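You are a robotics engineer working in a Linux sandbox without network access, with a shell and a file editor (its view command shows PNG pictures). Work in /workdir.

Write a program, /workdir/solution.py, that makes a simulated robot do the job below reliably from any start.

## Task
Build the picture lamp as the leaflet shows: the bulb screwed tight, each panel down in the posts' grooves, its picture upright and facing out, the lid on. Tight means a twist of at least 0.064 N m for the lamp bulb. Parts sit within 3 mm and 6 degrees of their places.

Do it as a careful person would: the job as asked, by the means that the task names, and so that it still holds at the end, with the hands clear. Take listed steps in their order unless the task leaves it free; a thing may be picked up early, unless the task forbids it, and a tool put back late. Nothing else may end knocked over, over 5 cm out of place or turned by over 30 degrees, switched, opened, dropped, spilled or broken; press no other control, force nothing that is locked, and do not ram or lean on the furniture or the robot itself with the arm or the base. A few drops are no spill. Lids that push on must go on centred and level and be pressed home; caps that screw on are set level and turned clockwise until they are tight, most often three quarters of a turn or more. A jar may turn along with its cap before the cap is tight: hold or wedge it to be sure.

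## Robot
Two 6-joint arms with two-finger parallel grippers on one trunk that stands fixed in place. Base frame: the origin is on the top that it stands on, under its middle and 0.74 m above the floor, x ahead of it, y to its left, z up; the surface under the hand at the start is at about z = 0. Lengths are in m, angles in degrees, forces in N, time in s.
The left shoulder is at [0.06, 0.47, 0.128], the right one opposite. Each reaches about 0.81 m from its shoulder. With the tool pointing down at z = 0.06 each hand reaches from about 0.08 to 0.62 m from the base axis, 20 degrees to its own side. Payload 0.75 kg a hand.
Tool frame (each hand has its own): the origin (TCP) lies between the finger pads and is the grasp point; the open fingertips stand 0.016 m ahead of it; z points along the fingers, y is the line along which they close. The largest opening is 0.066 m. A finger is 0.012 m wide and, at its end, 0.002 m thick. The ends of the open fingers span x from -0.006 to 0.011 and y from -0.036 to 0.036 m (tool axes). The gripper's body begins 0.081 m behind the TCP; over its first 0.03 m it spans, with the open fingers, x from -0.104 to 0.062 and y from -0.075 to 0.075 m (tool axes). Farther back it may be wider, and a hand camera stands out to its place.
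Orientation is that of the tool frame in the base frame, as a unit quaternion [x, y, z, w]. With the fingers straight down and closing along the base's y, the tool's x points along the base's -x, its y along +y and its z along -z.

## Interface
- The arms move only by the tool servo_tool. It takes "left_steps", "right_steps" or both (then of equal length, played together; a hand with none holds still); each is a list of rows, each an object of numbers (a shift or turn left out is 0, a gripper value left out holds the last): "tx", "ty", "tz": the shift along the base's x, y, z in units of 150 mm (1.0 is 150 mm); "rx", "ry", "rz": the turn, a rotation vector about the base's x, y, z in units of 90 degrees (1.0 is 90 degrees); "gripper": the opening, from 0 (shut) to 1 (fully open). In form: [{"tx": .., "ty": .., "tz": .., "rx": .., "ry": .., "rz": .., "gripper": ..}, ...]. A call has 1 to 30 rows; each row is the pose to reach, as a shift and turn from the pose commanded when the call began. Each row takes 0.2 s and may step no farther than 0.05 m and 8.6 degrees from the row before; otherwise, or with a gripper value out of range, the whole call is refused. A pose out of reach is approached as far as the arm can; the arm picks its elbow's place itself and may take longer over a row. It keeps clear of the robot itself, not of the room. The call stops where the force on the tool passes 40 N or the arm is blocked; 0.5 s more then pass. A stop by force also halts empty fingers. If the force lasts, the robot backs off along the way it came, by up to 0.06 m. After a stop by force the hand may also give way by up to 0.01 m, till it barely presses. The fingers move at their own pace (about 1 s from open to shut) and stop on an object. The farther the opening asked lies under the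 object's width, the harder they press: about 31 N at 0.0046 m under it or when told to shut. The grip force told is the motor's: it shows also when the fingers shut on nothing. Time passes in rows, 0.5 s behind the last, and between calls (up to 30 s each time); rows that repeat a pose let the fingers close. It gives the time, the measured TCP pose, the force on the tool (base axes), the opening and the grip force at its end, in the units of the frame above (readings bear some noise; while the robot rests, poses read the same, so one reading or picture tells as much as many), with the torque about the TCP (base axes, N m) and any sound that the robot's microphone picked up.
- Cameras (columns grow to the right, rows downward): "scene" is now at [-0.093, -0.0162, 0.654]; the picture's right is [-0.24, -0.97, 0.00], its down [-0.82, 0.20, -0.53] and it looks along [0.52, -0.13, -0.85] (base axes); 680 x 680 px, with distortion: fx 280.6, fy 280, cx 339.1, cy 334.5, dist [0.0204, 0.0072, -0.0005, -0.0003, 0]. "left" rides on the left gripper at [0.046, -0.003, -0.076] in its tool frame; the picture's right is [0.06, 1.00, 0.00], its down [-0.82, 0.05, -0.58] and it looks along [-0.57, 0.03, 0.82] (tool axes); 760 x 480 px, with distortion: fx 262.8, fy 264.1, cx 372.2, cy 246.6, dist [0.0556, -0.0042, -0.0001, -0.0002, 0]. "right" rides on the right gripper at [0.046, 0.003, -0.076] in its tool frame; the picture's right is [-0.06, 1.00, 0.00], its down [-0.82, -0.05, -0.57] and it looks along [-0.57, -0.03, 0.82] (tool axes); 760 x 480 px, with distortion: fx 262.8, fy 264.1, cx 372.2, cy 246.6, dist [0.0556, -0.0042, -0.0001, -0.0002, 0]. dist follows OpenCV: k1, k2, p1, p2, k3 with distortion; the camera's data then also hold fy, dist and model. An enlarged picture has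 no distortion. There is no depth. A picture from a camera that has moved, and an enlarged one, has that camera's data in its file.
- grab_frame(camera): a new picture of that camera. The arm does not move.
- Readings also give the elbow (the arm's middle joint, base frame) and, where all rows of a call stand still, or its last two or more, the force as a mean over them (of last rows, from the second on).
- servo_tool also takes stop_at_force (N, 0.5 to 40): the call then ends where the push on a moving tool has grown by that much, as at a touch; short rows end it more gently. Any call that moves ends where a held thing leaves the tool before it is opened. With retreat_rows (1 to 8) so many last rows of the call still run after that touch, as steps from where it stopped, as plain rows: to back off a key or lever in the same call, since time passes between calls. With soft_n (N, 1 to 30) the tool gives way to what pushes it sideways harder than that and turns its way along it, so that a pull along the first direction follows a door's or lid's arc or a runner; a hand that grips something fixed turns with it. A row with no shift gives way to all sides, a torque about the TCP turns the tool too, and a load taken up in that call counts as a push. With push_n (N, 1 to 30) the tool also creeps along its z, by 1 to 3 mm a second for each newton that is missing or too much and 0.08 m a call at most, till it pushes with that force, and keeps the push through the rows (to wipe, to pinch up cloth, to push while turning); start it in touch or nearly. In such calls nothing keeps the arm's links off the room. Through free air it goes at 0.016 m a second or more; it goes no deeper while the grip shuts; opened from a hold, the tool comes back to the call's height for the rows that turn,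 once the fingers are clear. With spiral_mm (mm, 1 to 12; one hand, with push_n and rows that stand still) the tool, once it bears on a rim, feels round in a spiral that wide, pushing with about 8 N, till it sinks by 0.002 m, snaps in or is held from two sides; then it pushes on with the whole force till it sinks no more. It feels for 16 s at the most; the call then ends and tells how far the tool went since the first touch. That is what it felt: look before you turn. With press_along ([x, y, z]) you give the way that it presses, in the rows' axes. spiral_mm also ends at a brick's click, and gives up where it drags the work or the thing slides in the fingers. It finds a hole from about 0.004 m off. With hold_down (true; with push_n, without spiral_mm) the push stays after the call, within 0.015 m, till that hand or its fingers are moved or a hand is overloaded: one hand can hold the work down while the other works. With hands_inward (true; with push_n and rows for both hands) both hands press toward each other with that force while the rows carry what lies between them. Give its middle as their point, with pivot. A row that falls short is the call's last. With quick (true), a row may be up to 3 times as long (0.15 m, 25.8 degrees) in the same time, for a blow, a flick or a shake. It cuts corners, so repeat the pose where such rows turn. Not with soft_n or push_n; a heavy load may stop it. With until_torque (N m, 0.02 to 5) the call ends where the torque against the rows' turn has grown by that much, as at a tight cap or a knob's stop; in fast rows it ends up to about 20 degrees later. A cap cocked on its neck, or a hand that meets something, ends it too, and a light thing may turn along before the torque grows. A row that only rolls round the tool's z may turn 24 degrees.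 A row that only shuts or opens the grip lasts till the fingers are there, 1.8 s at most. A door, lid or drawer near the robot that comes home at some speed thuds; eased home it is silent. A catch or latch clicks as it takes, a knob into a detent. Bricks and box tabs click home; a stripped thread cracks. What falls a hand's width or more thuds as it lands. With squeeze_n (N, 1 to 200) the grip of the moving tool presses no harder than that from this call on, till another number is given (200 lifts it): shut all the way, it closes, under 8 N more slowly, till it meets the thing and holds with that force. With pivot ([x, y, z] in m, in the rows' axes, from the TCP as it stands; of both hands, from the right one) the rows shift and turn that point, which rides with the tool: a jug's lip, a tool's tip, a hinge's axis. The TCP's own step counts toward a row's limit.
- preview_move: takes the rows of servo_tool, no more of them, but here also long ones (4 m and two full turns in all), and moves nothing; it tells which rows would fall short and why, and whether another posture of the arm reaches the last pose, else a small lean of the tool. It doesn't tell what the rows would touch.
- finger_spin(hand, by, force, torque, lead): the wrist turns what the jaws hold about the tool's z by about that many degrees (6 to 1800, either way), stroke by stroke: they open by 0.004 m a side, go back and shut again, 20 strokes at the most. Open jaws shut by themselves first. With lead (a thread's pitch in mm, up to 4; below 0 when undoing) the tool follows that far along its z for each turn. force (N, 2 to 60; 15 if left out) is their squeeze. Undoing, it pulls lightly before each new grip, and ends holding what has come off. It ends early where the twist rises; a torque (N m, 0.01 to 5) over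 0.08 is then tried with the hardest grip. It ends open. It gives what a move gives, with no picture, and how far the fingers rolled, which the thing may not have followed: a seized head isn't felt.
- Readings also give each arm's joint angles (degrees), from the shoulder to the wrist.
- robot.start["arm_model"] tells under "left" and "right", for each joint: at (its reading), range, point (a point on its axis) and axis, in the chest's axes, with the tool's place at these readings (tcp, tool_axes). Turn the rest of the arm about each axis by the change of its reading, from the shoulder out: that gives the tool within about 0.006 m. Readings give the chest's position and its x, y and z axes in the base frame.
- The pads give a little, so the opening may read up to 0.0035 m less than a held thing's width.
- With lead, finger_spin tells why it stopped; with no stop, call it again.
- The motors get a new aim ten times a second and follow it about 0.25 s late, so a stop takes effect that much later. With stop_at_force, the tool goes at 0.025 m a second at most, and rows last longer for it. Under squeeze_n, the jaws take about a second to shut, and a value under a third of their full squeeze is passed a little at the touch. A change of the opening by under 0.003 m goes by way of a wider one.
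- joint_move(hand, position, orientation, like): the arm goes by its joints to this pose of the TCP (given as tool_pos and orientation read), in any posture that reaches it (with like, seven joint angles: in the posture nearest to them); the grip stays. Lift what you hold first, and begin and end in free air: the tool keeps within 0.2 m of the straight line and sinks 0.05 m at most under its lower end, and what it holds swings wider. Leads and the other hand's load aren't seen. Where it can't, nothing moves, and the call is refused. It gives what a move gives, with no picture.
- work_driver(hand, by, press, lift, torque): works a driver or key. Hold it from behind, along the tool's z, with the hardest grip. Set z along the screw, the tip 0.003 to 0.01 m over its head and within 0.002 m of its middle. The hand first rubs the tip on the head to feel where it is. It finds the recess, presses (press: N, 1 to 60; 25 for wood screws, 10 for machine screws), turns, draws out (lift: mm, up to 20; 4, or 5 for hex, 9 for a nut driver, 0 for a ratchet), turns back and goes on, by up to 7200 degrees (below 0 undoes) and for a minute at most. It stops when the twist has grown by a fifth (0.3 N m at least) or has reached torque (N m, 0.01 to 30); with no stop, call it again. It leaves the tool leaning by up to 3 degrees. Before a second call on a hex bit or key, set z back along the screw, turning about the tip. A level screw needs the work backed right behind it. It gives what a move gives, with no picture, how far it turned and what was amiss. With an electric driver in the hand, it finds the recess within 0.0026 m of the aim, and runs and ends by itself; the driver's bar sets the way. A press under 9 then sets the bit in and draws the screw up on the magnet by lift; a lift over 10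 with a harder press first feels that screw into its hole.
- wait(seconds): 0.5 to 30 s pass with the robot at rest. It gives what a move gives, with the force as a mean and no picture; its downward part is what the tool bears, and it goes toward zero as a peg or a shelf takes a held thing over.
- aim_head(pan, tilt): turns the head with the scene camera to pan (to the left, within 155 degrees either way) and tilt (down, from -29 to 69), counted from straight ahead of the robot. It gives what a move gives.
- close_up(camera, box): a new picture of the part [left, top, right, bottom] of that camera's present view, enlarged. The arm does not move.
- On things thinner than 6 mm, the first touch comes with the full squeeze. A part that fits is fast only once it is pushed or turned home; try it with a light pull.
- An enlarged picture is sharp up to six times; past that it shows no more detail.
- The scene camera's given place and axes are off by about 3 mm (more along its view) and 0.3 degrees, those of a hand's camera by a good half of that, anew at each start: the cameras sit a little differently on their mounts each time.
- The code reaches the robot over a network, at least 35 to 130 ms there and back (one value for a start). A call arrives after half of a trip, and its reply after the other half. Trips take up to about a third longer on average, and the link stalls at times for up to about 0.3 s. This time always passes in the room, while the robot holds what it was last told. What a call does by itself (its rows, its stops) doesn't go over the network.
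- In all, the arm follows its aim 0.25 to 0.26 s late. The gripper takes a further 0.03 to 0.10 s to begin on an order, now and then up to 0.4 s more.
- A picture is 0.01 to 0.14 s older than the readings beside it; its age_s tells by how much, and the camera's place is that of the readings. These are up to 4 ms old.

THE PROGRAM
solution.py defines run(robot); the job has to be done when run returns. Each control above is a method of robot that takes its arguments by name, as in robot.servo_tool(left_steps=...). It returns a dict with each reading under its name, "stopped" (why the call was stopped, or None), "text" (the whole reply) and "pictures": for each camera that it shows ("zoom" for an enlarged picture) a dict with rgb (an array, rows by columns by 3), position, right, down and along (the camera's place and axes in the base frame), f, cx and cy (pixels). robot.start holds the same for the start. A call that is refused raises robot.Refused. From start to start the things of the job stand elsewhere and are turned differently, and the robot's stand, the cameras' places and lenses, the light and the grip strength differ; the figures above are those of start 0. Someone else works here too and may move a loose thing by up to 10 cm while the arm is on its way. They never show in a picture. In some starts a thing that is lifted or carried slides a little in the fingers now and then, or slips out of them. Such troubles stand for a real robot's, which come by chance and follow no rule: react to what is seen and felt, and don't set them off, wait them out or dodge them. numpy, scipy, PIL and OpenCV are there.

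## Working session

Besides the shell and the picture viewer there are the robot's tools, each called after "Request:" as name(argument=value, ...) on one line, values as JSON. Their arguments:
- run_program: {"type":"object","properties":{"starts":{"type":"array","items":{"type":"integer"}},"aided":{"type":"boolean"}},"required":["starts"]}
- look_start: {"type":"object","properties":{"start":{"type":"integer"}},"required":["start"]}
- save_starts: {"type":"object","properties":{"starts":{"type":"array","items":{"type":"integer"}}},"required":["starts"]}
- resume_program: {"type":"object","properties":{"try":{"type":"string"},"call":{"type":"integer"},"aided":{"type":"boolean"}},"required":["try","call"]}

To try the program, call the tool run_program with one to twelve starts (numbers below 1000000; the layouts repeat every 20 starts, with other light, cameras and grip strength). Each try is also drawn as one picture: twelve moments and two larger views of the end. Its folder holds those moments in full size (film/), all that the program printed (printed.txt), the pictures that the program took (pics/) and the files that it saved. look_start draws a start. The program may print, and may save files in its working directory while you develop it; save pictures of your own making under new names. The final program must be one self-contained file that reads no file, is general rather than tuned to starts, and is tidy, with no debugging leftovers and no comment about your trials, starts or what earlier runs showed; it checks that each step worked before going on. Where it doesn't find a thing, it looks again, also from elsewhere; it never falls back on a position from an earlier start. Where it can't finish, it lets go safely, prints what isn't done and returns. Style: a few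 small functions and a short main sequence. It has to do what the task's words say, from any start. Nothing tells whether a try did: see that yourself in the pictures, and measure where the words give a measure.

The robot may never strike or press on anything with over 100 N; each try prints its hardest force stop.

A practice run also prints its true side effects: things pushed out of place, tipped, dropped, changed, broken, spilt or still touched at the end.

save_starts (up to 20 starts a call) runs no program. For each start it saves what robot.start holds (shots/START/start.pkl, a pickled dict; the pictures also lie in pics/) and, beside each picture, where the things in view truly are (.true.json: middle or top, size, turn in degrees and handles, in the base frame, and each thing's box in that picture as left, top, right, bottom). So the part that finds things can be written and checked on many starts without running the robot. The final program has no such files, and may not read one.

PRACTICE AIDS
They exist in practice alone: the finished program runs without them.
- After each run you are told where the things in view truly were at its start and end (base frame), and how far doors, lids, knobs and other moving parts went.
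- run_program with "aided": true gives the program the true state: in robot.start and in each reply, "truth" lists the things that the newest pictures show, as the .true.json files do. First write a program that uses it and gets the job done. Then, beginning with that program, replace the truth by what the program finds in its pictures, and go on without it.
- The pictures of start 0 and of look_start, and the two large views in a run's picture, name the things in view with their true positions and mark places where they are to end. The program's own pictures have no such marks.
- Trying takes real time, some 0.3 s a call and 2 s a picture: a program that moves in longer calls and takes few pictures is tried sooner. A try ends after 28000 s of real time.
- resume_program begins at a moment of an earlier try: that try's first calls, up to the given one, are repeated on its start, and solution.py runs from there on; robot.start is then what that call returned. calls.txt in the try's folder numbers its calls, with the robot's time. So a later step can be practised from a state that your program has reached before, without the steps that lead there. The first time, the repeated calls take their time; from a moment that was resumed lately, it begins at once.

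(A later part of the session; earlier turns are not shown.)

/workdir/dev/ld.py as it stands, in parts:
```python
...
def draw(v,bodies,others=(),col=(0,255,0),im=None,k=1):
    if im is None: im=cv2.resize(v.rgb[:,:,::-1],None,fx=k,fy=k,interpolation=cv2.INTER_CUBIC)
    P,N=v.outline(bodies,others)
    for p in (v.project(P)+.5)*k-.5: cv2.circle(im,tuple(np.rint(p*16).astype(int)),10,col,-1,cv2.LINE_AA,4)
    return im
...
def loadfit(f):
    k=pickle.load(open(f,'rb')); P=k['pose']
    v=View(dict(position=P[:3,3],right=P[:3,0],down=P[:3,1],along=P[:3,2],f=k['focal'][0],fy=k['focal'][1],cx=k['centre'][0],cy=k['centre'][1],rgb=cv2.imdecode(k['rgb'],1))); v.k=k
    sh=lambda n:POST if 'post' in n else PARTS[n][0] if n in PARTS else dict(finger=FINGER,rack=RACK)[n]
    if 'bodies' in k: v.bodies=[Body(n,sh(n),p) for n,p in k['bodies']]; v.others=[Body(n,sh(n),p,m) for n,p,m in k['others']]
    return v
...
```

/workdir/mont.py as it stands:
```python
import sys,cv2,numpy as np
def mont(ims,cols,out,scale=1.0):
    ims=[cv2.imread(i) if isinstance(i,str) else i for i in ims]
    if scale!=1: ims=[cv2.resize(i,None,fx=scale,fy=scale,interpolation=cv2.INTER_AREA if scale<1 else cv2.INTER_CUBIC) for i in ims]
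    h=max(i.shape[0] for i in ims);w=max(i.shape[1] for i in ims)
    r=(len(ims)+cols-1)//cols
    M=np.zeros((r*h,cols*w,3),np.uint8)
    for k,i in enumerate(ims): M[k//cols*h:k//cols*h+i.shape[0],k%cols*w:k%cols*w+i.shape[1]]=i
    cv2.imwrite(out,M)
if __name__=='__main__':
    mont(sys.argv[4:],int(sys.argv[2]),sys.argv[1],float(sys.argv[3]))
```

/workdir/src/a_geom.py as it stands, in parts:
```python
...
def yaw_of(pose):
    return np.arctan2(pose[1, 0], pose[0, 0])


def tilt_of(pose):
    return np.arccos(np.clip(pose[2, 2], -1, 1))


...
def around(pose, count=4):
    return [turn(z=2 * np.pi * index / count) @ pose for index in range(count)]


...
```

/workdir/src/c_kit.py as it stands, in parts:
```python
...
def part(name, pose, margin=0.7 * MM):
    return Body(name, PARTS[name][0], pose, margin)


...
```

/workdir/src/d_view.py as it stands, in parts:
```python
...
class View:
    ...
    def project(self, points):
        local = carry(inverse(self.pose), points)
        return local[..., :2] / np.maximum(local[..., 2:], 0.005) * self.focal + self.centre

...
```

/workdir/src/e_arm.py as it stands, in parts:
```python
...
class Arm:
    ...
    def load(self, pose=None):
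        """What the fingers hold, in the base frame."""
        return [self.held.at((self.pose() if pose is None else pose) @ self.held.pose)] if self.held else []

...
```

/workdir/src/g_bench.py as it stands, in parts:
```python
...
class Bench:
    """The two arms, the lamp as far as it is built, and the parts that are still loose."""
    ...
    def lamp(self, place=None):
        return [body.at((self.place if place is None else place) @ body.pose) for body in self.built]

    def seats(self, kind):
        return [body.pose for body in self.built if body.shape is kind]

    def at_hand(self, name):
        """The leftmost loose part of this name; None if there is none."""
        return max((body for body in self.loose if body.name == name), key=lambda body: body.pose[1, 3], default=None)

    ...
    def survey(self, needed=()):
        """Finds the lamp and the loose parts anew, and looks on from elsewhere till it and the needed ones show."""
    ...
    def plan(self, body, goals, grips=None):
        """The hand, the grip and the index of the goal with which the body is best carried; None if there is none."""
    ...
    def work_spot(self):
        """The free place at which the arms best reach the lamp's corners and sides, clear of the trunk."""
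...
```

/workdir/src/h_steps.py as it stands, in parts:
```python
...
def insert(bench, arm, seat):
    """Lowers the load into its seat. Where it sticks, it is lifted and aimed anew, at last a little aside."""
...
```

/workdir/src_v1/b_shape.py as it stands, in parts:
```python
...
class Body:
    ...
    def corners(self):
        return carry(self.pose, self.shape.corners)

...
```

```bash
cd /workdir && cat src/g_bench.py
```

```text
# ---------------------------------------------------------------- the bench

RESTING = spread([2, 2, 0.3], [0.1, 0.1, 1])
SURVEYED = spread([4, 4, 2], [1, 1, 2])
NEARBY = spread(1.5, 0.6)
SEATED = spread([0.25, 0.25, 2], [0.5, 0.5, 1])
Plan = collections.namedtuple("Plan", "cost arm grip goal")


class Bench:
    """The two arms, the lamp as far as it is built, and the parts that are still loose."""

    def __init__(self, robot):
        self.robot, self.arms = robot, [Arm(robot, side) for side in ("left", "right")]
        self.arm, self.place = None, None  # the arm at work, and the lamp's pose
        self.built, self.pending = [part("base", np.eye(4))], None  # seated or on its way, in the lamp's frame
        self.loose, self.doubted, self.room = [], [], None
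        self.screwed, self.twists = 0.0, []  # how far the bulb was turned, and against what twists

    def lamp(self, place=None):
        return [body.at((self.place if place is None else place) @ body.pose) for body in self.built]

    def seats(self, kind):
        return [body.pose for body in self.built if body.shape is kind]

    def at_hand(self, name):
        """The leftmost loose part of this name; None if there is none."""
        return max((body for body in self.loose if body.name == name), key=lambda body: body.pose[1, 3], default=None)

    def views(self):
        """Views of the table: from the head, then from either hand."""
        for arm in self.arms:
            arm.rest()
        for pan, tilt in ((0, 62), (25, 50)):
            self.robot.aim_head(pan=pan, tilt=tilt)
            yield overview(self.robot)
        for arm in self.arms:
            arm.travel(shift(0.25, 0.35 * arm.shoulder[1], 0.31) @ DOWN)
            view = View(self.robot.grab_frame(camera=arm.side)["pictures"][arm.side])
            view.pose = arm.pose() @ arm.mount
            arm.rest()
            yield view

    def find_lamp(self, survey):
        if len(self.built) == 1:
            base = survey.find("base")
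            if base or self.place is None:
                return base and base.pose
        choices = [self.lamp(self.place @ turn(z=yaw)) for yaw in np.radians(range(-45, 45, 3))]
        base, found = survey.match(choices, [], 0.13)
        if len(self.built) > 2:
            place = max((base.pose @ pose for pose in around(np.eye(4))), key=lambda place: survey.suits(self.lamp(place)))
            base, found = survey.match([self.lamp(place)], [], 0.01)
        if found < 0.4:
            return None
        for body in self.lamp(base.pose):
            survey.claim(body)
        return base.pose

    def survey(self, needed=()):
        """Finds the lamp and the loose parts anew, and looks on from elsewhere till it and the needed ones show."""
        missing, again = ["base", "lid", *PANELS, *["post"] * 4, "bulb"], self.place is not None
        for body in self.built + [arm.held for arm in self.arms if arm.held]:
            missing.remove(body.name)
        self.loose, seen = [], False
        for number, view in enumerate(self.views()):
            survey = Survey(view)
            place = self.find_lamp(survey)
            if place is not None and not seen:
                self.place, seen = shift(*place[:2, 3]) @ turn(z=yaw_of(place)), True
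                self.room = survey.free_room(self.lamp())
            for body in self.loose:
                survey.claim(body)
            for name in list(missing):
                if body := survey.find(name, again, self.doubted):
                    self.loose.append(body)
                    missing.remove(name)
            if number == 0:
                for arm in self.arms:
                    arm.obstacles = np.vstack([TRUNK.corners(), survey.cards()])
            self.debug(survey)  #DEV
            if seen and all(map(self.at_hand, needed)):
                return
        raise Trouble(f"the {next(name for name in needed if not self.at_hand(name)) if seen else 'base'} is nowhere to be seen")

    def sight_lamp(self, arm, others=()):
        """Sees where the lamp is, and with that where the hand truly is."""
        doubt = arm.pose_doubt()[1] + recast(RESTING, self.place, arm.pose())
        fit = arm.sight(self.lamp(), [*others, *arm.load()], doubt)
        self.place = arm.learn(fit, doubt) @ self.place

    def inspect(self, arm, others=(), turns=(0, -30, 30, -60, 60)):
        """Looks at the lamp aslant, from the arm's own side or turned from there by one of these degrees."""
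        x, y = self.place[:2, 3] - arm.shoulder[:2]
        poses = [arm.above(shift(*self.place[:2, 3], height) @ turn(z=np.arctan2(y, x) + angle * DEG) @ DOWN @ shift(0.08))
                 for height in (0.18, 0.245) for angle in turns]
        arm.travel(min(poses, key=lambda pose: max(0.6, awkwardness(arm, pose, WIDEST))), WIDEST)
        self.sight_lamp(arm, others)

    def call(self, arm):
        """Gives the middle of the table to this arm. A new arm first learns its errors from the lamp."""
        for other in self.arms:
            if other is not arm:
                other.rest()
        self.arm = arm
        if not arm.sighted:
            self.inspect(arm)
            self.inspect(arm, turns=np.sign(arm.shoulder[1]) * np.array([80, 50, -50, -80]))
            arm.sighted = True

    def plan(self, body, goals, grips=None):
        """The hand, the grip and the index of the goal with which the body is best carried; None if there is none."""
        kind, plans = body.shape, []
        others = [other for other in self.loose if other is not body] + ([] if kind is BASE else self.lamp())
        points = np.vstack([NOTHING, *(other.corners() for other in others)])
        for arm, grip in itertools.product(self.arms, grips or grips_for(body)):
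            start = body.pose @ grip
            cost = 15 * (1 + start[2, 2]) + sum(awkwardness(arm, shift(z=height) @ start, kind.opening, points)
                                                for height in (0, 0.045))
            for index, goal in enumerate(goals):
                if cost < min((plan.cost for plan in plans), default=np.inf):
                    ends = [shift(z=height) @ goal @ grip for height in (0, kind.depth + 0.01)]
                    plans.append(Plan(cost + sum(awkwardness(arm, end, kind.opening, points) for end in ends),
                                      arm, grip, index))
        return min((plan for plan in plans if plan.cost < np.inf), key=lambda plan: plan.cost, default=None)

    def work_spot(self):
        """The free place at which the arms best reach the lamp's corners and sides, clear of the trunk."""
        cells = np.argwhere(self.room > 0.055)
        spots = []
        for yaw in np.radians(range(0, 90, 15)):
            def points(local):
                return GRID[tuple(cells.T)][:, None] + carry(turn(z=yaw), local * MM)

            def span(local):
                return np.max([length(points(local) - arm.shoulder * [1, 1, 0]).max(1) for arm in self.arms], axis=0)

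            rim = np.rint((points(block(*[np.linspace(-54, 54, 7)] * 2, (0,)))[..., :2] - AREA[0]) / CELL).astype(int)
            room = self.room[tuple(np.clip(rim, 0, np.array(self.room.shape) - 1).T)].min(0)
            shortfalls = [(0.022 - room) / 0.006, (span(ring(41.5, 0, 4)) - 0.5) / 0.02, (span(square(40, 0)) - 0.53) / 0.02,
                          (0.13 - length(points(ring(45, 0, 8))).min(1)) / 0.015]
            costs = (np.maximum(shortfalls, 0) ** 2).sum(0)
            spots.append((costs.min(), shift(*GRID[tuple(cells[costs.argmin()])]) @ turn(z=yaw)))
        return min(spots, key=lambda spot: spot[0])[1]


def grips_on(height, yaws, leans=(0, -12, 12, -24, 24), back=0):
    """Poses of the tool, in a part's frame, with the pads' middle line through its axis at that height."""
    return [shift(z=height) @ turn(z=yaw) @ DOWN @ turn(y=lean * DEG) @ shift(-2.5 * MM, 0, -back)
            for lean in leans for yaw in yaws]


def grips_for(body):
    """The ways to hold the body. One that has fallen over is taken aslant, with the very tips of the fingers."""
    kind = body.shape
    if tilt_of(body.pose) < 45 * DEG:
        return grips_on(kind.grip, kind.grips)
    level = np.arctan2(body.pose[2, 1], body.pose[2, 0])
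    level = level if kind is BULB else level - wrap(level, QUARTER)
    return grips_on(kind.grip - 5 * MM, (level, level + np.pi), (-56, 56, -64, 64, -72, 72), 0.02 - kind.width / 2)


def awkwardness(arm, pose, gap, parts=NOTHING):
    """What it costs to have the hand at this pose: near the arm's limits, points of parts, or tall things."""
    room = arm.room(arm.joints_for(pose))
    clear = min(arm.clearance(pose, gap, parts), carry(pose, PALM.corners)[:, 2].min()) if room > 0 else 0
    if clear <= 0:
        return np.inf
    shares = np.array([room / (20 * DEG), clear / 0.02, arm.clearance(pose, gap, arm.obstacles) / 0.035])
    return np.maximum(0, 1 - shares) ** 2 @ [2, 3, 2]
```

```bash
cd /workdir && cat src/h_steps.py
```

```text
# ---------------------------------------------------------------- handling

def approach(bench, body, plan):
    """Brings the open hand over the body, looking at it from above and from near by; gives its pose."""
    arm, grip, kind = plan.arm, plan.grip, body.shape
    others = [other for other in bench.loose + bench.lamp() if not np.allclose(other.pose, body.pose)]
    colours = [PARTS[body.name][1], *(kind.badge or ())[:1]]
    first = body.pose @ grip
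    if kind is PANEL:  # from straight above, only its edge would show
        others.append(Body("rack", RACK, body.pose))
        first = min((first @ shift(y=side) for side in (-0.045, 0.045)), key=lambda pose: abs(pose[0, 3] - 0.25))
    arm.travel(shift(z=0.05) @ first, min(WIDEST, kind.width + 0.04))
    doubt = arm.pose_doubt()[1] + recast(SURVEYED, body.pose, arm.pose())
    body = body.at(arm.sight([body], others, doubt, colours).move @ body.pose)
    arm.move(shift(z=0.045) @ body.pose @ grip, gap=kind.opening)
    return arm.sight([body], others, recast(NEARBY, body.pose, arm.pose()), colours).move @ body.pose


def pick(bench, body, plan):
    """Grips the body and lifts it clear."""
    arm, grip, kind = plan.arm, plan.grip, body.shape
    bench.doubted.append(body)
    pose = approach(bench, body, plan)
    for _ in range(3):
        arm.move(pose @ grip, 7 * MM)
        if length(offset(pose @ grip, arm.pose())[:3] * [1, 1, 0.5]) < 1.5 * MM:
            break
    arm.grip(0)
    if not max(kind.width / 4, kind.width - 4 * MM) < arm.gap < kind.width + 2 * MM:
        raise Trouble(f"the fingers did not get the {body.name}")
    miss = six_of(inverse(arm.pose()) @ pose @ grip)
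    arm.held, arm.source = body.at(motion(miss * [1, 0, 1, 0, 1, 0]) @ inverse(grip)), pose
    bench.doubted.pop()
    bench.loose = [other for other in bench.loose if other is not body]
    arm.follow(arm.line(shift(z=0.035) @ arm.pose(), 8 * MM), rest=False)


def lower(arm, goal, height, step):
    """Lowers the load to this height over the goal; gives the height at which it stays."""
    arm.move(shift(z=height) @ goal @ inverse(arm.held.pose), step)
    return arm.load()[0].pose[2, 3] - goal[2, 3]


def release(arm):
    """Takes the strain off the arm, opens the fingers and draws them up."""
    arm.follow([arm.joints])
    arm.grip(arm.held.shape.opening)
    arm.held = None
    arm.follow(arm.line(shift(z=0.035) @ arm.pose(), 8 * MM), rest=False)


def set_down(arm, goal):
    """Stands the load at the goal and lets go; gives the pose in which it was left."""
    arm.travel(goal @ inverse(arm.held.pose))
    with contextlib.suppress(Missing):
        arm.check_load()
    lower(arm, goal, 0.025, 0.015)
    lower(arm, goal, -6 * MM, 4 * MM)
    pose = arm.load()[0].pose
    release(arm)
    return pose


def line_up(bench, arm, mouth):
    """Carries the load over the mouth of its seat by sight. The lid hides the lamp, so it looks from beside it."""
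    kind, pose = arm.held.shape, bench.place @ mouth @ inverse(arm.held.pose)
    if kind is LID:
        pose = min((arm.above(pose @ shift(-0.015, side)) for side in (-0.115, 0.115)),
                   key=lambda pose: awkwardness(arm, pose, arm.gap))
    arm.travel(pose)
    arm.check_load()
    bench.sight_lamp(arm)
    if kind is LID:
        arm.travel(bench.place @ mouth @ inverse(arm.held.pose))
    arm.hover(bench.place @ mouth, 0.013 if kind is PANEL else 0.008)
    arm.check_load()
    if kind is not LID:
        bench.sight_lamp(arm)


def insert(bench, arm, seat):
    """Lowers the load into its seat. Where it sticks, it is lifted and aimed anew, at last a little aside."""
    name, kind = arm.held.name, arm.held.shape
    bench.pending = part(name, seat)
    for aside in [(0, 0)] * 3 + list(ring(1.2 * MM, 0, 4)[:, :2]):
        mouth = seat @ shift(*aside, kind.depth)
        line_up(bench, arm, mouth)
        arm.dip(bench.place @ mouth, 0.6 * MM if kind is PANEL else 0.9 * MM)
        height = lower(arm, bench.place @ seat, kind.depth - 0.013, 3 * MM)
        arm.note("entered", height)  #DEV
        if height < max(kind.depth / 2, kind.depth - 5 * MM):
            for enough in (3 * MM, 0.015):
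                height = lower(arm, bench.place @ seat, -6 * MM, 5 * MM)
                arm.note("pressed", height)  #DEV
                if height < enough:
                    return release(arm)
    raise Trouble(f"the {name} does not go in")


def settle(bench, arm):
    """Looks whether the pending part sits in its seat. If so it counts as built; if it shows askew, as loose."""
    body = part(bench.pending.name, bench.place @ bench.pending.pose, 3 * MM)
    bench.call(arm)
    bench.inspect(arm, [body])
    body.pose = bench.place @ bench.pending.pose
    try:
        pose = arm.sight([body], bench.lamp(), recast(SEATED, body.pose, arm.pose())).move @ body.pose
    except Missing:
        return False
    error = inverse(body.pose) @ pose
    arm.note("seated", *six_of(error))  #DEV
    if error[2, 3] > 4 * MM or tilt_of(error) > (2.5 if body.shape is LID else 5) * DEG:
        bench.loose.append(body.at(pose))
        return False
    bench.loose = [other for other in bench.loose if length(other.middle() - body.middle()) > 0.02]
    bench.built, bench.pending = [*bench.built, bench.pending], None
    return True


def fetch(bench, name, seats):
    """Has a hand hold the part; gives the arm and the handiest of these seats."""
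    goals = [bench.place @ seat for seat in seats]
    for arm in bench.arms:
        if arm.held:
            costs = [awkwardness(arm, goal @ inverse(arm.held.pose), arm.gap) for goal in goals]
            if min(costs) < 6:
                return arm, seats[np.argmin(costs)]
            set_down(arm, arm.source)
    if not bench.at_hand(name):
        bench.survey([name])
    plan = bench.plan(bench.at_hand(name), goals)
    if plan is None:
        set_out(bench)
        raise Trouble(f"no hand could bring the {name} to the lamp")
    bench.call(plan.arm)
    pick(bench, bench.at_hand(name), plan)
    return plan.arm, seats[plan.goal]


def build_in(bench, name, seats):
    """Puts the part into one of these seats, unless an earlier attempt has left it there, and sees that it sits."""
    if bench.pending and not any(arm.held for arm in bench.arms) and settle(bench, bench.arm):
        return
    arm, seat = fetch(bench, name, seats)
    insert(bench, arm, seat)
    if not settle(bench, arm):
        raise Trouble(f"the {name} does not sit right")


# ---------------------------------------------------------------- the steps

STROKE_ROWS, STROKE_STEP = 26, 6 * DEG
PITCH, LOOSE_TURNS = 2.9 * MM, 800 * DEG
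WRIST_STIFFNESS, TIGHT_TWIST = 10.4, 0.12  # N m per radian; N m beyond the twist of the free run
ATTEMPTS = 4


def set_out(bench):
    """Stands the base where both arms can work on it."""
    spot = bench.work_spot()
    goals = [spot @ pose for pose in around(np.eye(4))]
    if min(length(offset(goal, bench.place) * [1, 1, 0, 0, 0, 0.06]) for goal in goals) < 0.01:
        return
    height = max([BASE.grip] + [seat[2, 3] + BULB.grip for seat in bench.seats(BULB)])
    plan = bench.plan(bench.lamp()[0], goals, grips_on(height, BASE.grips))
    if plan is None:
        raise Trouble("no hand can move the base")
    bench.call(plan.arm)
    pick(bench, bench.lamp()[0], plan)
    pose = set_down(plan.arm, goals[plan.goal])
    bench.place = shift(*pose[:2, 3]) @ turn(z=yaw_of(pose))
    bench.inspect(plan.arm)


def stroke(bench, arm, path):
    """Turns the gripped bulb along the path, pressing the base onto the table; tells whether the twist has risen."""
    sag, friction = arm.lag(arm.joints)
    press = np.eye(6)[SHOULDER] * (friction + 0.8 * DEG) + np.eye(6)[ELBOW] * 0.6 * DEG
    aims = list(np.array(path) - path[0] + arm.joints - sag + press)[1:]
    rows = len(aims) // 2 if bench.screwed < LOOSE_TURNS else 2
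    for first in range(0, len(aims), rows):
        arm.send(aims[first:first + rows])
        bench.screwed += rows * STROKE_STEP
        bench.twists.append((arm.aim - arm.joints)[ROLL] * WRIST_STIFFNESS)
        arm.note("twist", bench.twists[-1], arm.reply[arm.side + "_torque"][2], arm.reply[arm.side + "_force"][2] / 1e3)  #DEV
        if min(bench.twists[-2:]) > np.median(bench.twists[:16]) + TIGHT_TWIST:
            return True
    return False


def screw_tight(bench):
    """Turns the bulb clockwise, stroke by stroke, till it is tight; then sees that it has gone all the way down."""
    arm, bulb = bench.arm, bench.built[1]

    def poses(first):
        axis = shift(*(bench.place @ bulb.pose)[:3, 3])
        return [axis @ grip for grip in grips_on(BULB.grip, first - STROKE_STEP * np.arange(STROKE_ROWS + 1), [0])]

    start = min(np.radians(range(-180, 180, 15)),
                key=lambda yaw: sum(awkwardness(arm, pose, BULB.opening) for pose in poses(yaw)) - np.sin(yaw))
    arm.travel(poses(start)[0], BULB.opening)
    for _ in range(12):
        bench.sight_lamp(arm)
        arm.move(poses(start)[0])
        arm.grip(0)
        if arm.gap < BULB.width - 4 * MM:
            raise Trouble("the fingers did not get the bulb")
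        path = [arm.joints_for(pose) for pose in poses(start)]
        tight = stroke(bench, arm, path)
        arm.follow([arm.joints])
        arm.grip(BULB.opening)
        bulb.pose = shift(z=max(TIGHT_BULB[2, 3], SEATS[BULB][2, 3] - PITCH * bench.screwed / (2 * np.pi)))
        if tight:
            return check_bulb(bench, arm)
        arm.follow([joints for joints in path[::-1] if joints[ROLL] < arm.joints[ROLL]] or path[:1])
    raise Trouble("the bulb does not come tight")


def check_bulb(bench, arm):
    """A bulb that is cocked in its thread would be tight too, but it would stand high."""
    bench.inspect(arm)
    base, bulb = bench.lamp()[0], part("bulb", bench.place @ TIGHT_BULB)
    pose = arm.sight([bulb], [base], recast(SEATED, bulb.pose, arm.pose())).move @ bulb.pose
    arm.note("seated", *six_of(inverse(bulb.pose) @ pose))  #DEV
    if pose[2, 3] > bulb.pose[2, 3] + 4 * MM:
        raise Trouble("the bulb is stuck above its seat")
    bench.built[1].pose = TIGHT_BULB


def stand_post(bench):
    """Stands a post in the leftmost free hole, its grooves toward its neighbours."""
    free = [seat for seat in around(SEATS[POST]) if not any(np.allclose(seat, other) for other in bench.seats(POST))]
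    post = bench.at_hand("post")
    upright = post and tilt_of(post.pose) < 45 * DEG and not bench.pending
    build_in(bench, "post", [max(free, key=lambda seat: (bench.place @ seat)[1, 3])] if upright else free)


def slide_panel(bench, index):
    """Slides a panel in. The first one takes the side that suits all four best; the others follow it."""
    def cost(first):
        plans = [bench.plan(bench.at_hand(name), [bench.place @ seat])
                 for name, seat in zip(PANELS, around(first)) if bench.at_hand(name)]
        return sum(plan.cost if plan else 1000 for plan in plans)

    if index:
        seats = [around(bench.seats(PANEL)[0])[index]]
    elif bench.arm.held:
        seats = around(SEATS[PANEL])
    else:
        seats = [min(around(SEATS[PANEL]), key=cost)]
    build_in(bench, PANELS[index], seats)


def look_over(bench):
    """Brings the hands up and to rest, and looks over the table."""
    for arm in bench.arms:
        if arm.held and arm.gap < arm.held.shape.width / 4:
            arm.held = None
        if arm.aim is None:
            arm.restate(arm.joints_for(arm.above(arm.pose(), OVER_CARDS + 0.02)))
        else:
            arm.grip(None if arm.held else min(WIDEST, arm.gap + 0.012))
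            arm.travel(arm.pose())
            arm.restate(arm.joints)
        if arm.held and arm.held.shape is BASE:
            set_down(arm, arm.source)
    bench.survey(["bulb", "post", *PANELS, "lid"] if bench.place is None else [])


def persist(bench, step):
    """Tries the step, after each failure from a new look at the table; tells whether it was done."""
    for attempt in range(ATTEMPTS):
        try:
            if attempt and step is not look_over:
                look_over(bench)
            step(bench)
            return True
        except (Trouble, bench.robot.Refused) as trouble:
            print("Trouble:", trouble)
    return False


def clear_hands(bench):
    """Puts back what is still held and takes the hands away."""
    for arm in bench.arms:
        if arm.held:
            set_down(arm, arm.source)
        elif arm.gap < WIDEST - 0.012:
            arm.grip(arm.gap + 0.012)
        arm.rest()


STEPS = [("finding the parts", look_over),
         ("setting out the base", set_out),
         ("setting the bulb in", lambda bench: build_in(bench, "bulb", around(SEATS[BULB], 12))),
         ("screwing the bulb tight", screw_tight),
         *((f"post {number}", stand_post) for number in (1, 2, 3, 4)),
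         *((f"the {name}", functools.partial(slide_panel, index=index)) for index, name in enumerate(PANELS)),
         ("the lid", lambda bench: build_in(bench, "lid", around(SEATS[LID])))]


def run(robot):
    bench = Bench(robot)
    left = list(STEPS)
    while left and persist(bench, left[0][1]):
        left.pop(0)
    persist(bench, clear_hands)
    print("Not done: " + ", ".join(label for label, _ in left) if left else "The lamp is built.")
```

```bash
cd /workdir && cat dev/dbg.py dev/ld.py rep.py sm.py clr.py; cat t.py | head -60; ls runs | tail -25
```

```text
# development harness: logs to dev.txt, saves overlays and checkpoints
import sys,time,traceback; sys.path.insert(0,'/workdir/dev')
import ld
from ld import *
from x import Log,truth
F=open('dev.txt','w'); N=[0]; R=[None,0]; LAG=[]
def say(*a): print(R[0].n+R[1],*a,file=F,flush=True)
def debug(a,v,bodies,others,f):
    ot=[*others,*a.fingers()]; N[0]+=1
    cv2.imwrite('f%03d.jpg'%N[0],draw(v,[b.at(f.move@b.pose) for b in bodies],ot))
    pickle.dump(dict(rgb=cv2.imencode('.png',v.rgb)[1],pose=v.pose,focal=v.focal,centre=v.centre,tool=a.pose(),gap=a.gap,move=f.move,bodies=[(b.name,b.pose) for b in bodies],others=[(b.name,b.pose,b.margin) for b in ot]),open('f%03d.pkl'%N[0],'wb'))
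    say('  f%03d'%N[0],a.side[0],sys._getframe(2).f_code.co_name,bodies[0].name,len(bodies),'found %.2f'%f.found,f.points,offset(f.move@bodies[0].pose,bodies[0].pose)*U,'gap %.1f'%(a.gap*1e3))
def note(a,tag,*v): say('  ',tag,np.array(v)*(U if len(v)==6 else 1e3))
def sdebug(b,s):
    N[0]+=1; cv2.imwrite('f%03d.jpg'%N[0],draw(s.view,[*b.loose,*(b.lamp() if b.place is not None else [])] or [TRUNK]))
    v=s.view; pickle.dump(dict(rgb=cv2.imencode('.png',v.rgb)[1],pose=v.pose,focal=v.focal,centre=v.centre,built=[(x.name,x.pose) for x in b.built],place=b.place),open('f%03d.pkl'%N[0],'wb'))
    say('  f%03d survey'%N[0],b.place is not None and b.place[:2,3]*1e3,[x.name[:3]+' %.2f'%x.score+'L'*int(tilt_of(x.pose)>1) for x in b.loose])
Arm.debug=debug; Arm.note=note; Bench.debug=sdebug
_dip=Arm.dip
def dip(a,goal,slack):
    n=R[0].n; _dip(a,goal,slack); say('   dip',R[0].n-n,six_of(inverse(goal)@a.load()[0].pose)*U)
Arm.dip=dip
_follow=Arm.follow
def follow(a,path,gap=None,rest=True):
    q=a.joints; _follow(a,path,gap,rest)
    if rest: LAG.append((a.side,a.held and a.held.name,q,path[-2] if len(path)>1 else q,path[-1],a.joints))
Arm.follow=follow
_pick=ld.pick
def pick(bench,body,plan): say('  pick',body.name,plan.arm.side,'cost %.1f'%plan.cost,'lean %.0f'%(180-tilt_of(plan.grip)/DEG),body.pose[:3,3]*1e3); _pick(bench,body,plan)
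ld.pick=pick
KINDS={k:getattr(ld,k) for k in('BASE','BULB','POST','PANEL','LID')}
class P(pickle.Pickler):
    def persistent_id(s,o): return 'robot' if o is R[0] else next((k for k,v in KINDS.items() if v is o),None)
class Q(pickle.Unpickler):
    def persistent_load(s,k): return R[0] if k=='robot' else KINDS[k]
def _print(*a): say('!!',*a); print(R[0].n+R[1],*a)
ld.print=_print
def judge(r):
    r.aim_head(pan=0,tilt=55); o=r.grab_frame(camera='scene'); T=o.get('truth')
    if not T: return
    T=T['things'] if isinstance(T,dict) else T
    c=View(o['pictures']['scene']).project([.6,.03,.13]); cv2.imwrite('leaflet.jpg',r.close_up(camera='scene',box=[int(x) for x in np.r_[c-[140,65],c+[140,65]]])['pictures']['zoom']['rgb'][:,:,::-1])
    b=next(t for t in T if t['name']=='lamp base'); B=inverse(shift(*b['centre'][:2])@turn(z=b['yaw']*DEG)); bad=[]; n=0; sides={}
    for t in T:
        k=t['name'].split()[-1]; p=carry(B,t['centre'])*1e3; y=t['yaw']-b['yaw']; a=np.degrees(np.arctan2(p[1],p[0]))
        if k=='post': e=length([abs(p[0])-40,abs(p[1])-40,p[2]-62]); ey=wrap(y-a+45,360)
        elif k=='panel': e=length([abs(p[:2]).max()-41.5,abs(p[:2]).min(),p[2]-67]); ey=wrap(y-a-90,360); sides[PANELS.index(t['name'].split()[0]+' panel')]=round(a/90)
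        elif k=='lid': e=length(p-[0,0,123]); ey=wrap(y,90)
        elif k=='bulb': e=length(p-[0,0,60]); ey=0; by=wrap(y,90)
        else: continue
        n+=1
        if e>2.5 or abs(ey)>5 or t['tilt']>3: bad.append((t['name'],round(float(e),1),round(ey),t['tilt']))
    _print('JUDGE',n,'seen; bad',bad,'order',len({(s-i)%4 for i,s in sides.items()})==1)
def main(robot,resume=None,hook=None):
    r=R[0]=Log(robot); first=0; t0=time.time()
    if resume: bench,first,R[1]=Q(open('/workdir/runs/'+resume+'.pkl','rb')).load()
    else: bench=Bench(r)
    try:
        for i in range(first,len(STEPS)):
            P(open('s%d.pkl'%i,'wb')).dump((bench,i,r.n+R[1])); say('STEP',i,STEPS[i][0],'real %.0f'%(time.time()-t0))
            if hook and hook(bench,i): break
            if not persist(bench,STEPS[i][1]): _print('NOT DONE',STEPS[i][0]); break
        else: _print('built')
        persist(bench,clear_hands)
        judge(r)
    finally: pickle.dump(LAG,open('lag.pkl','wb'))
import sys,glob; sys.path.insert(0,'/workdir/dev'); sys.path.insert(0,'/workdir')
from rl import *
from mont import mont
for _f in sorted(glob.glob('/workdir/src/*.py')): exec(compile(open(_f).read(),_f,'exec'))
np.set_printoptions(precision=2,suppress=True,linewidth=200)
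U=np.r_[[1e3]*3,[1/DEG]*3]
def draw(v,bodies,others=(),col=(0,255,0),im=None,k=1):
    if im is None: im=cv2.resize(v.rgb[:,:,::-1],None,fx=k,fy=k,interpolation=cv2.INTER_CUBIC)
    P,N=v.outline(bodies,others)
    for p in (v.project(P)+.5)*k-.5: cv2.circle(im,tuple(np.rint(p*16).astype(int)),10,col,-1,cv2.LINE_AA,4)
    return im
def pose_of(o,h):
    T=shift(*o[h+'_tool_pos']); T[:3,:3]=Rotation.from_quat(o[h+'_orientation']).as_matrix(); return T
def shots(d):
    """(call no, camera, picture, last reading) for each picture of a run"""
    L=readlog(d); F=[f for f in sorted(glob.glob(d+'/pics/*.png'),key=lambda f:int(f.split('/')[-1].split('_')[0])) if not f.split('/')[-1].startswith('000_')]; out=[]; last=L[0][3]
    for i,n,kw,o,dt in L[1:]:
        if 'left_tool_pos' in o: last=o
        for c in o['pictures']: out.append((i,kw.get('camera',c),last))
    F=F[len(F)-len(out):]
    return [(i,c,f,o) for (i,c,o),f in zip(out,F)]
def tune(make,par,steps,data,rounds=2,doubt=spread(5,3)):
    """data: list of [view,[poses],others]; line scans on each parameter with refits of the pose"""
    def ev(p,keep=False):
        sh=make(**p); r=[]
        for D in data:
            v,ps,ot=D[:3]; f=v.refine([Body('x',sh,q) for q in ps],ot,ps[0],D[3] if len(D)>3 else doubt,np.zeros(6),2.0); r.append(f.found)
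            if keep: D[1]=[f.move@q for q in ps]
        return np.mean(r)
    for rd in range(rounds):
        for k,st in steps.items():
            xs=par[k]+st*np.arange(-2,3)/(1+rd*.7); ys=np.array([ev({**par,k:x}) for x in xs]); i=ys.argmax()
            par[k]=float(xs[i]+((xs[1]-xs[0])*.5*(ys[i-1]-ys[i+1])/(ys[i-1]-2*ys[i]+ys[i+1]-1e-12) if 0<i<4 else 0))
            sc=ev(par,True)
        print({k:round(v,2) for k,v in par.items()},round(sc,3),flush=True)
    return par
def loadviews(d):
    out=[]
    for k in pickle.load(open(d+'/views.pkl','rb')):
        v=View(dict(position=k['pose'][:3,3],right=k['pose'][:3,0],down=k['pose'][:3,1],along=k['pose'][:3,2],f=k['focal'][0],fy=k['focal'][1],cx=k['centre'][0],cy=k['centre'][1],rgb=k['rgb'])); v.k=k; out.append(v)
    return out
def loadfit(f):
    k=pickle.load(open(f,'rb')); P=k['pose']
    v=View(dict(position=P[:3,3],right=P[:3,0],down=P[:3,1],along=P[:3,2],f=k['focal'][0],fy=k['focal'][1],cx=k['centre'][0],cy=k['centre'][1],rgb=cv2.imdecode(k['rgb'],1))); v.k=k
    sh=lambda n:POST if 'post' in n else PARTS[n][0] if n in PARTS else dict(finger=FINGER,rack=RACK)[n]
    if 'bodies' in k: v.bodies=[Body(n,sh(n),p) for n,p in k['bodies']]; v.others=[Body(n,sh(n),p,m) for n,p,m in k['others']]
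    return v
def fits(pat,runs):
    import re
    return [d+'/'+l.split()[1]+'.pkl' for d in sorted(glob.glob('/workdir/runs/'+runs)) if glob.glob(d+'/dev.txt') for l in open(d+'/dev.txt') if re.search(pat,l) and l.split()[1][0]=='f']
def rep(f,a,b,cnt=1):
    f='/workdir/'+f; s=open(f).read(); assert s.count(a)==cnt,(s.count(a),a); open(f,'w').write(s.replace(a,b))
def between(f,a,z,b):
    f='/workdir/'+f; s=open(f).read(); i=s.index(a); j=s.index(z,i) if z else len(s); open(f,'w').write(s[:i]+b+s[j:])
import sys,glob,re,numpy as np,collections
np.set_printoptions(precision=2,suppress=True,linewidth=200)
S=collections.defaultdict(list)
for pat in sys.argv[1:]:
  for d in sorted(glob.glob('runs/'+pat+'*')):
    step=''
    for l in open(d+'/dev.txt'):
        w=l.split()
        if len(w)<2: continue
        v=[float(x) for x in re.search(r'\[(.*?)\]',l).group(1).split()] if '[' in l and '!!' not in l else None
        if w[1]=='STEP': step='post' if 'post' in l else 'panel' if 'panel' in l else 'lid' if 'lid' in l else 'bulb' if 'bulb' in l else 'base'
        elif ' found ' in l and w[1][0]=='f': S[w[3]+' '+step].append((float(w[w.index('found')+1]),v,d[5:8]+'_'+d.split('start')[1]+'/'+w[1]))
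        elif w[1] in('dip','seated','entered','pressed'): S[w[1]+' '+step].append((1,v,d[5:8]+'_'+d.split('start')[1]+':'+w[0]))
for k in sorted(S):
    f=np.array([s[0] for s in S[k]]); V=np.array([s[1] for s in S[k]]); i=np.abs(V-np.median(V,0)).max(1).argmax()
    print(k,len(f),*(['found %.2f min %.2f'%(np.median(f),f.min()),S[k][f.argmin()][2]] if f.min()<1 else []),'med',*np.median(V,0).round(1),'sd',*V.std(0).round(1),'worst',*V[i].round(1),S[k][i][2])
import sys,re; sys.path.insert(0,'dev')
from ld import *
POLE=lathe(*((22,z) for z in range(30,500,10)))*MM
def card(t):
    a,b,h=t['size']; u=np.linspace(-a/2,a/2,40); P=[[x,b*(f-.5),h*f] for x in u for f in np.linspace(0,1,20)]
    return carry(shift(*t['centre'][:2])@turn(z=t['yaw']*DEG),P)
for d in sorted(glob.glob('runs/'+sys.argv[1]+'*')):
    L=readlog(d); last=L[0][3]; res=collections.defaultdict(list)
    st=[(int(l.split()[0]),l.split()[2]) for l in open(d+'/dev.txt') if 'STEP' in l]
    T={t['name']:t for f in glob.glob('shots/%d/pics/*.true.json'%(int(d.split('start')[1])%20)) for t in json.load(open(f))['things']}
    C={'pole':POLE,**{n[:4]:card(T[n]) for n in('leaflet','wiring chart') if n in T}}
    for i,n,kw,o,_ in L:
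        for h in('left','right'):
            for k,r in enumerate(kw.get(h+'_steps',[])):
                if k%2: continue
                p=pose_of(last,h); s=np.array([r[x] for x in ROW_KEYS])*ROW_UNITS; q=turn(*s[3:])@p; q[:3,3]=p[:3,3]+s[:3]
                B=[Body('p',PALM,q)]+Arm.fingers(None,q,last[h+'_finger_gap'])
                for c,P in C.items():
                    P=P[length(P-q[:3,3])<.25]
                    if len(P): res[c].append((round(1e3*min(b.shape.distances(carry(inverse(b.pose),P)).min() for b in B)),i,'%s%d/%d'%(h[0],k,len(kw[h+'_steps'])),'s'+[x for c0,x in st if c0<i][-1]))
        if 'left_tool_pos' in o: last=o
    print(d.split('start')[1],*[' '.join(map(str,(c,*min(r))))+' |' for c,r in res.items()])
import sys,time; sys.path.insert(0,'dev')
from ld import *
class R: start=pickle.load(open('shots/0/start.pkl','rb'))
arms=[Arm(R,s) for s in('left','right')]
for d in sorted(glob.glob('runs/017*')):
    p,T=pickle.load(open(d+'/over.pkl','rb')); p['rgb']=cv2.imread(d+'/over.png')[:,:,::-1]; t0=time.time(); v=View(p).crop(block(*AREA.T,(0,.06)),0)
    b=Bench.__new__(Bench); b.arms=arms; b.built={'base':np.eye(4)}; b.views=lambda:[v]; b.debug=lambda s:0; b.survey()
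    spot=b.work_spot(); f=lambda p:'%s%.1f/%.0f'%(p.arm.side[0],p.cost,180-tilt_of(p.grip)/DEG) if p else 'NONE'
    out=[d[-3:],spot[:2,3]*1e3,round(yaw_of(spot)/DEG),'base',f(b.plan(b.lamp()[0],[spot@q for q in around(np.eye(4))]))]; b.place=spot
    def build_in(b,name,seats):
        p=b.plan(b.loose[name],[b.place@s for s in seats]); out.append(name[:2]+':'+f(p)); b.loose.pop(name); b.built[name]=seats[p.goal if p else 0]
    import ld; ld.build_in=build_in
    for n,s in STEPS[2:3]+STEPS[4:]: s(b)
    print(*out,'%.0fs'%(time.time()-t0))
018_start20
019_start20
019_start21
019_start22
020_start20
020_start21
021_start21
021_start22
021_start24
021_start25
021_start26
021_start27
021_start28
021_start29
021_start30
022_start31
022_start32
022_start33
022_start34
022_start35
022_start36
022_start37
022_start38
022_start39
022_start43
```

```bash
cd /workdir && cat > t.py <<'E'
import sys,time; sys.path.insert(0,'dev')
import ld
from ld import *
Arm.debug=lambda *a:0
for d in sorted(sum((glob.glob('runs/'+p+'*') for p in sys.argv[1:]),[])):
    n=int(d.split('start')[1])
    class R: start=pickle.load(open('shots/%d/start.pkl'%(n%20),'rb'))
    t0=time.time(); b=Bench(R); v=loadfit(d+'/f001.pkl')
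    def dbg(s):
        im=draw(s.view,[*b.loose,*b.lamp()])
        for p in s.view.project(b.arms[0].obstacles[len(TRUNK.corners()):]*[1,1,0]): cv2.circle(im,tuple(np.int32(p)),3,(255,0,0),-1)
        b.im=im
    b.views=lambda:[v]; b.debug=dbg; b.survey(["bulb", "post", *PANELS, "lid"]); t1=time.time()
    spot=b.work_spot(); f=lambda p:'%s%.1f/%.0f'%(p.arm.side[0],p.cost,180-tilt_of(p.grip)/DEG) if p else 'NONE'
    out=[n,len(b.loose),spot[:2,3]*1e3,round(yaw_of(spot)/DEG),'base',f(b.plan(b.lamp()[0],[spot@q for q in around(np.eye(4))]))]; b.place=spot; b.arm=b.arms[0]
    cv2.imwrite('v/sv%d.jpg'%n,draw(v,b.lamp(),im=b.im,col=(0,0,0)))
    def build_in(b,name,seats):
        x=b.at_hand(name); p=b.plan(x,[b.place@s for s in seats]); out.append(name[:2]+':'+f(p)); b.loose.remove(x); b.built.append(part(name,seats[p.goal if p else 0]))
    ld.build_in=build_in
    for _,s in STEPS[2:3]+STEPS[4:]: s(b)
    print(*out,'%.0fs %.0fs'%(t1-t0,time.time()-t1),flush=True)
E
(OMP_NUM_THREADS=1 python t.py 020_start20 021 > /tmp/a.txt 2>&1 & OMP_NUM_THREADS=1 python t.py 022 > /tmp/b.txt 2>&1; wait); cat /tmp/a.txt /tmp/b.txt
```

```text
20 10 [160.   0.] 15 base l0.0/0 bu:r0.0/0 po:r0.0/0 po:r0.8/0 po:r0.0/0 po:r0.0/0 wh:r4.3/24 ye:l0.4/0 bl:l0.3/0 gr:l3.1/0 li:r0.4/12 10s 1s
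21 10 [172.   0.] 45 base r0.0/0 bu:r0.0/0 po:r0.0/0 po:r0.2/0 po:r0.0/0 po:r0.0/0 wh:l0.2/0 ye:l0.2/0 bl:l0.2/0 gr:l0.3/0 li:r0.0/0 8s 1s
22 10 [172.   0.] 45 base l0.0/0 bu:r0.0/0 po:r0.0/0 po:r0.2/0 po:r0.0/0 po:r0.0/0 wh:l0.2/0 ye:l0.2/0 bl:l0.2/0 gr:l0.3/0 li:r0.3/12 9s 1s
24 10 [172.   0.] 45 base l0.0/0 bu:r0.0/0 po:r0.0/0 po:r0.2/0 po:r0.0/0 po:r0.0/0 wh:l0.2/0 ye:l0.2/0 bl:l0.2/0 gr:l0.3/0 li:r0.0/0 9s 1s
25 10 [156.   0.] 15 base r0.0/0 bu:r4.4/24 po:r0.0/0 po:r1.1/12 po:r0.0/0 po:r0.0/0 wh:l0.2/0 ye:l0.2/0 bl:r1.4/12 gr:l0.4/0 li:r0.6/12 10s 1s
26 10 [156.   0.] 0 base l0.0/0 bu:r0.6/12 po:l0.0/0 po:l0.7/0 po:l0.7/0 po:r0.0/0 wh:l0.2/0 ye:l0.2/0 bl:l1.2/0 gr:l0.4/0 li:l0.0/0 9s 1s
27 10 [160.   0.] 15 base r0.0/0 bu:r0.0/0 po:r0.0/0 po:r0.8/0 po:r0.0/0 po:r0.0/0 wh:l3.6/0 ye:l0.2/0 bl:r1.3/12 gr:l3.9/0 li:r0.0/0 9s 1s
28 10 [196.   4.] 30 base l0.3/12 bu:r0.0/0 po:r0.0/0 po:r0.0/0 po:r0.0/0 po:r0.0/0 wh:l0.2/0 ye:l0.2/0 bl:l0.2/0 gr:l0.6/0 li:r0.1/0 10s 1s
Traceback (most recent call last):
  File "/workdir/t.py", line 20, in <module>
    for _,s in STEPS[2:3]+STEPS[4:]: s(b)
                                     ~^^^
  File "/workdir/src/h_steps.py", line 235, in stand_post
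    build_in(bench, "post", [max(free, key=lambda seat: (bench.place @ seat)[1, 3])] if upright else free)
    ~~~~~~~~^^^^^^^^^^^^^^^^^^^^^^^^^^^^^^^^^^^^^^^^^^^^^^^^^^^^^^^^^^^^^^^^^^^^^^^^^^^^^^^^^^^^^^^^^^^^^^
  File "/workdir/t.py", line 18, in build_in
    x=b.at_hand(name); p=b.plan(x,[b.place@s for s in seats]); out.append(name[:2]+':'+f(p)); b.loose.remove(x); b.built.append(part(name,seats[p.goal if p else 0]))
                         ~~~~~~^^^^^^^^^^^^^^^^^^^^^^^^^^^^^^
  File "/workdir/src/g_bench.py", line 113, in plan
    kind, plans = body.shape, []
                  ^^^^^^^^^^
AttributeError: 'NoneType' object has no attribute 'shape'
31 10 [172.   0.] 45 base l0.0/0 bu:r0.0/0 po:r0.0/0 po:r0.2/0 po:r0.0/0 po:r0.0/0 wh:l0.2/0 ye:l0.2/0 bl:l0.3/0 gr:l0.2/0 li:r0.0/0 9s 1s
32 10 [128.   4.] 15 base r0.0/0 bu:r0.0/0 po:r0.0/0 po:r2.2/24 po:r0.0/0 po:r0.3/12 wh:r3.2/24 ye:l0.2/0 bl:l2.0/12 gr:l0.2/0 li:r0.0/0 9s 1s
33 10 [172.   0.] 45 base l0.0/0 bu:r0.0/0 po:r0.0/0 po:r0.2/0 po:r0.0/0 po:r0.0/0 wh:l0.2/0 ye:l0.2/0 bl:l0.2/0 gr:l0.3/0 li:r0.0/0 10s 1s
34 10 [172.   0.] 45 base r0.2/0 bu:r0.0/0 po:r0.0/0 po:r0.2/0 po:r0.0/0 po:r0.0/0 wh:l0.2/0 ye:l0.2/0 bl:l0.2/0 gr:l0.3/0 li:r0.2/0 10s 1s
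35 10 [168.  12.] 0 base r0.0/0 bu:l0.0/0 po:r0.0/0 po:r0.0/0 po:r0.1/0 po:r0.0/0 wh:l0.2/0 ye:l0.2/0 bl:l0.2/0 gr:l2.5/12 li:r0.1/0 9s 1s
36 10 [156.   0.] 75 base l0.0/0 bu:r1.3/12 po:r0.0/0 po:r0.0/0 po:r1.0/12 po:r0.0/0 wh:l0.2/0 ye:l0.2/0 bl:l1.2/12 gr:l0.3/0 li:r0.4/12 8s 1s
37 10 [172.   0.] 45 base r0.2/0 bu:r0.0/0 po:r0.0/0 po:r0.2/0 po:r0.0/0 po:r0.0/0 wh:l0.2/0 ye:l0.2/0 bl:l0.2/0 gr:l0.3/0 li:r0.0/0 9s 1s
38 10 [156. -20.] 0 base r0.4/0 bu:l0.0/0 po:l0.0/0 po:r0.6/0 po:r0.2/0 po:r0.0/0 wh:l5.0/0 ye:l1.2/0 bl:l1.8/12 gr:l5.8/0 li:l0.2/0 9s 1s
39 10 [164.   4.] 30 base r0.0/0 bu:l0.0/0 po:r0.0/0 po:r1.1/12 po:r0.0/0 po:r0.0/0 wh:l0.2/0 ye:l0.2/0 bl:l0.2/0 gr:l0.3/0 li:r0.0/0 9s 1s
43 10 [164.  -8.] 60 base l0.0/0 bu:r0.0/0 po:r0.0/0 po:r0.0/0 po:r1.0/12 po:r0.0/0 wh:l0.2/0 ye:l0.2/0 bl:l0.4/0 gr:l0.2/0 li:r0.0/0 9s 1s
```

```bash
cd /workdir && python mont.py v/m.jpg 2 0.42 v/sv29.jpg v/sv38.jpg v/sv20.jpg v/sv27.jpg v/sv25.jpg v/sv32.jpg && python -c "
import cv2; print(cv2.imread('v/m.jpg').shape)"; grep survey runs/021_start29/dev.txt
```

```text
(1215, 1862, 3)
10   f001 survey [332.  -62.7] {'lid': 0.81, 'bll': 0.7, 'grl': 0.76, 'whl': 0.74, 'yel': 0.8, 'po1': 0.68, 'po2': 0.66, 'po3': 0.63, 'po4': 0.41, 'bub': 0.82}
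44   f006 survey [332.2 -62.9] {'lid': 0.81, 'bll': 0.7, 'grl': 0.76, 'whl': 0.73, 'yel': 0.79, 'po1': 0.68, 'po2': 0.66, 'po3': 0.64, 'po4': 0.42, 'bub': 0.82}
```

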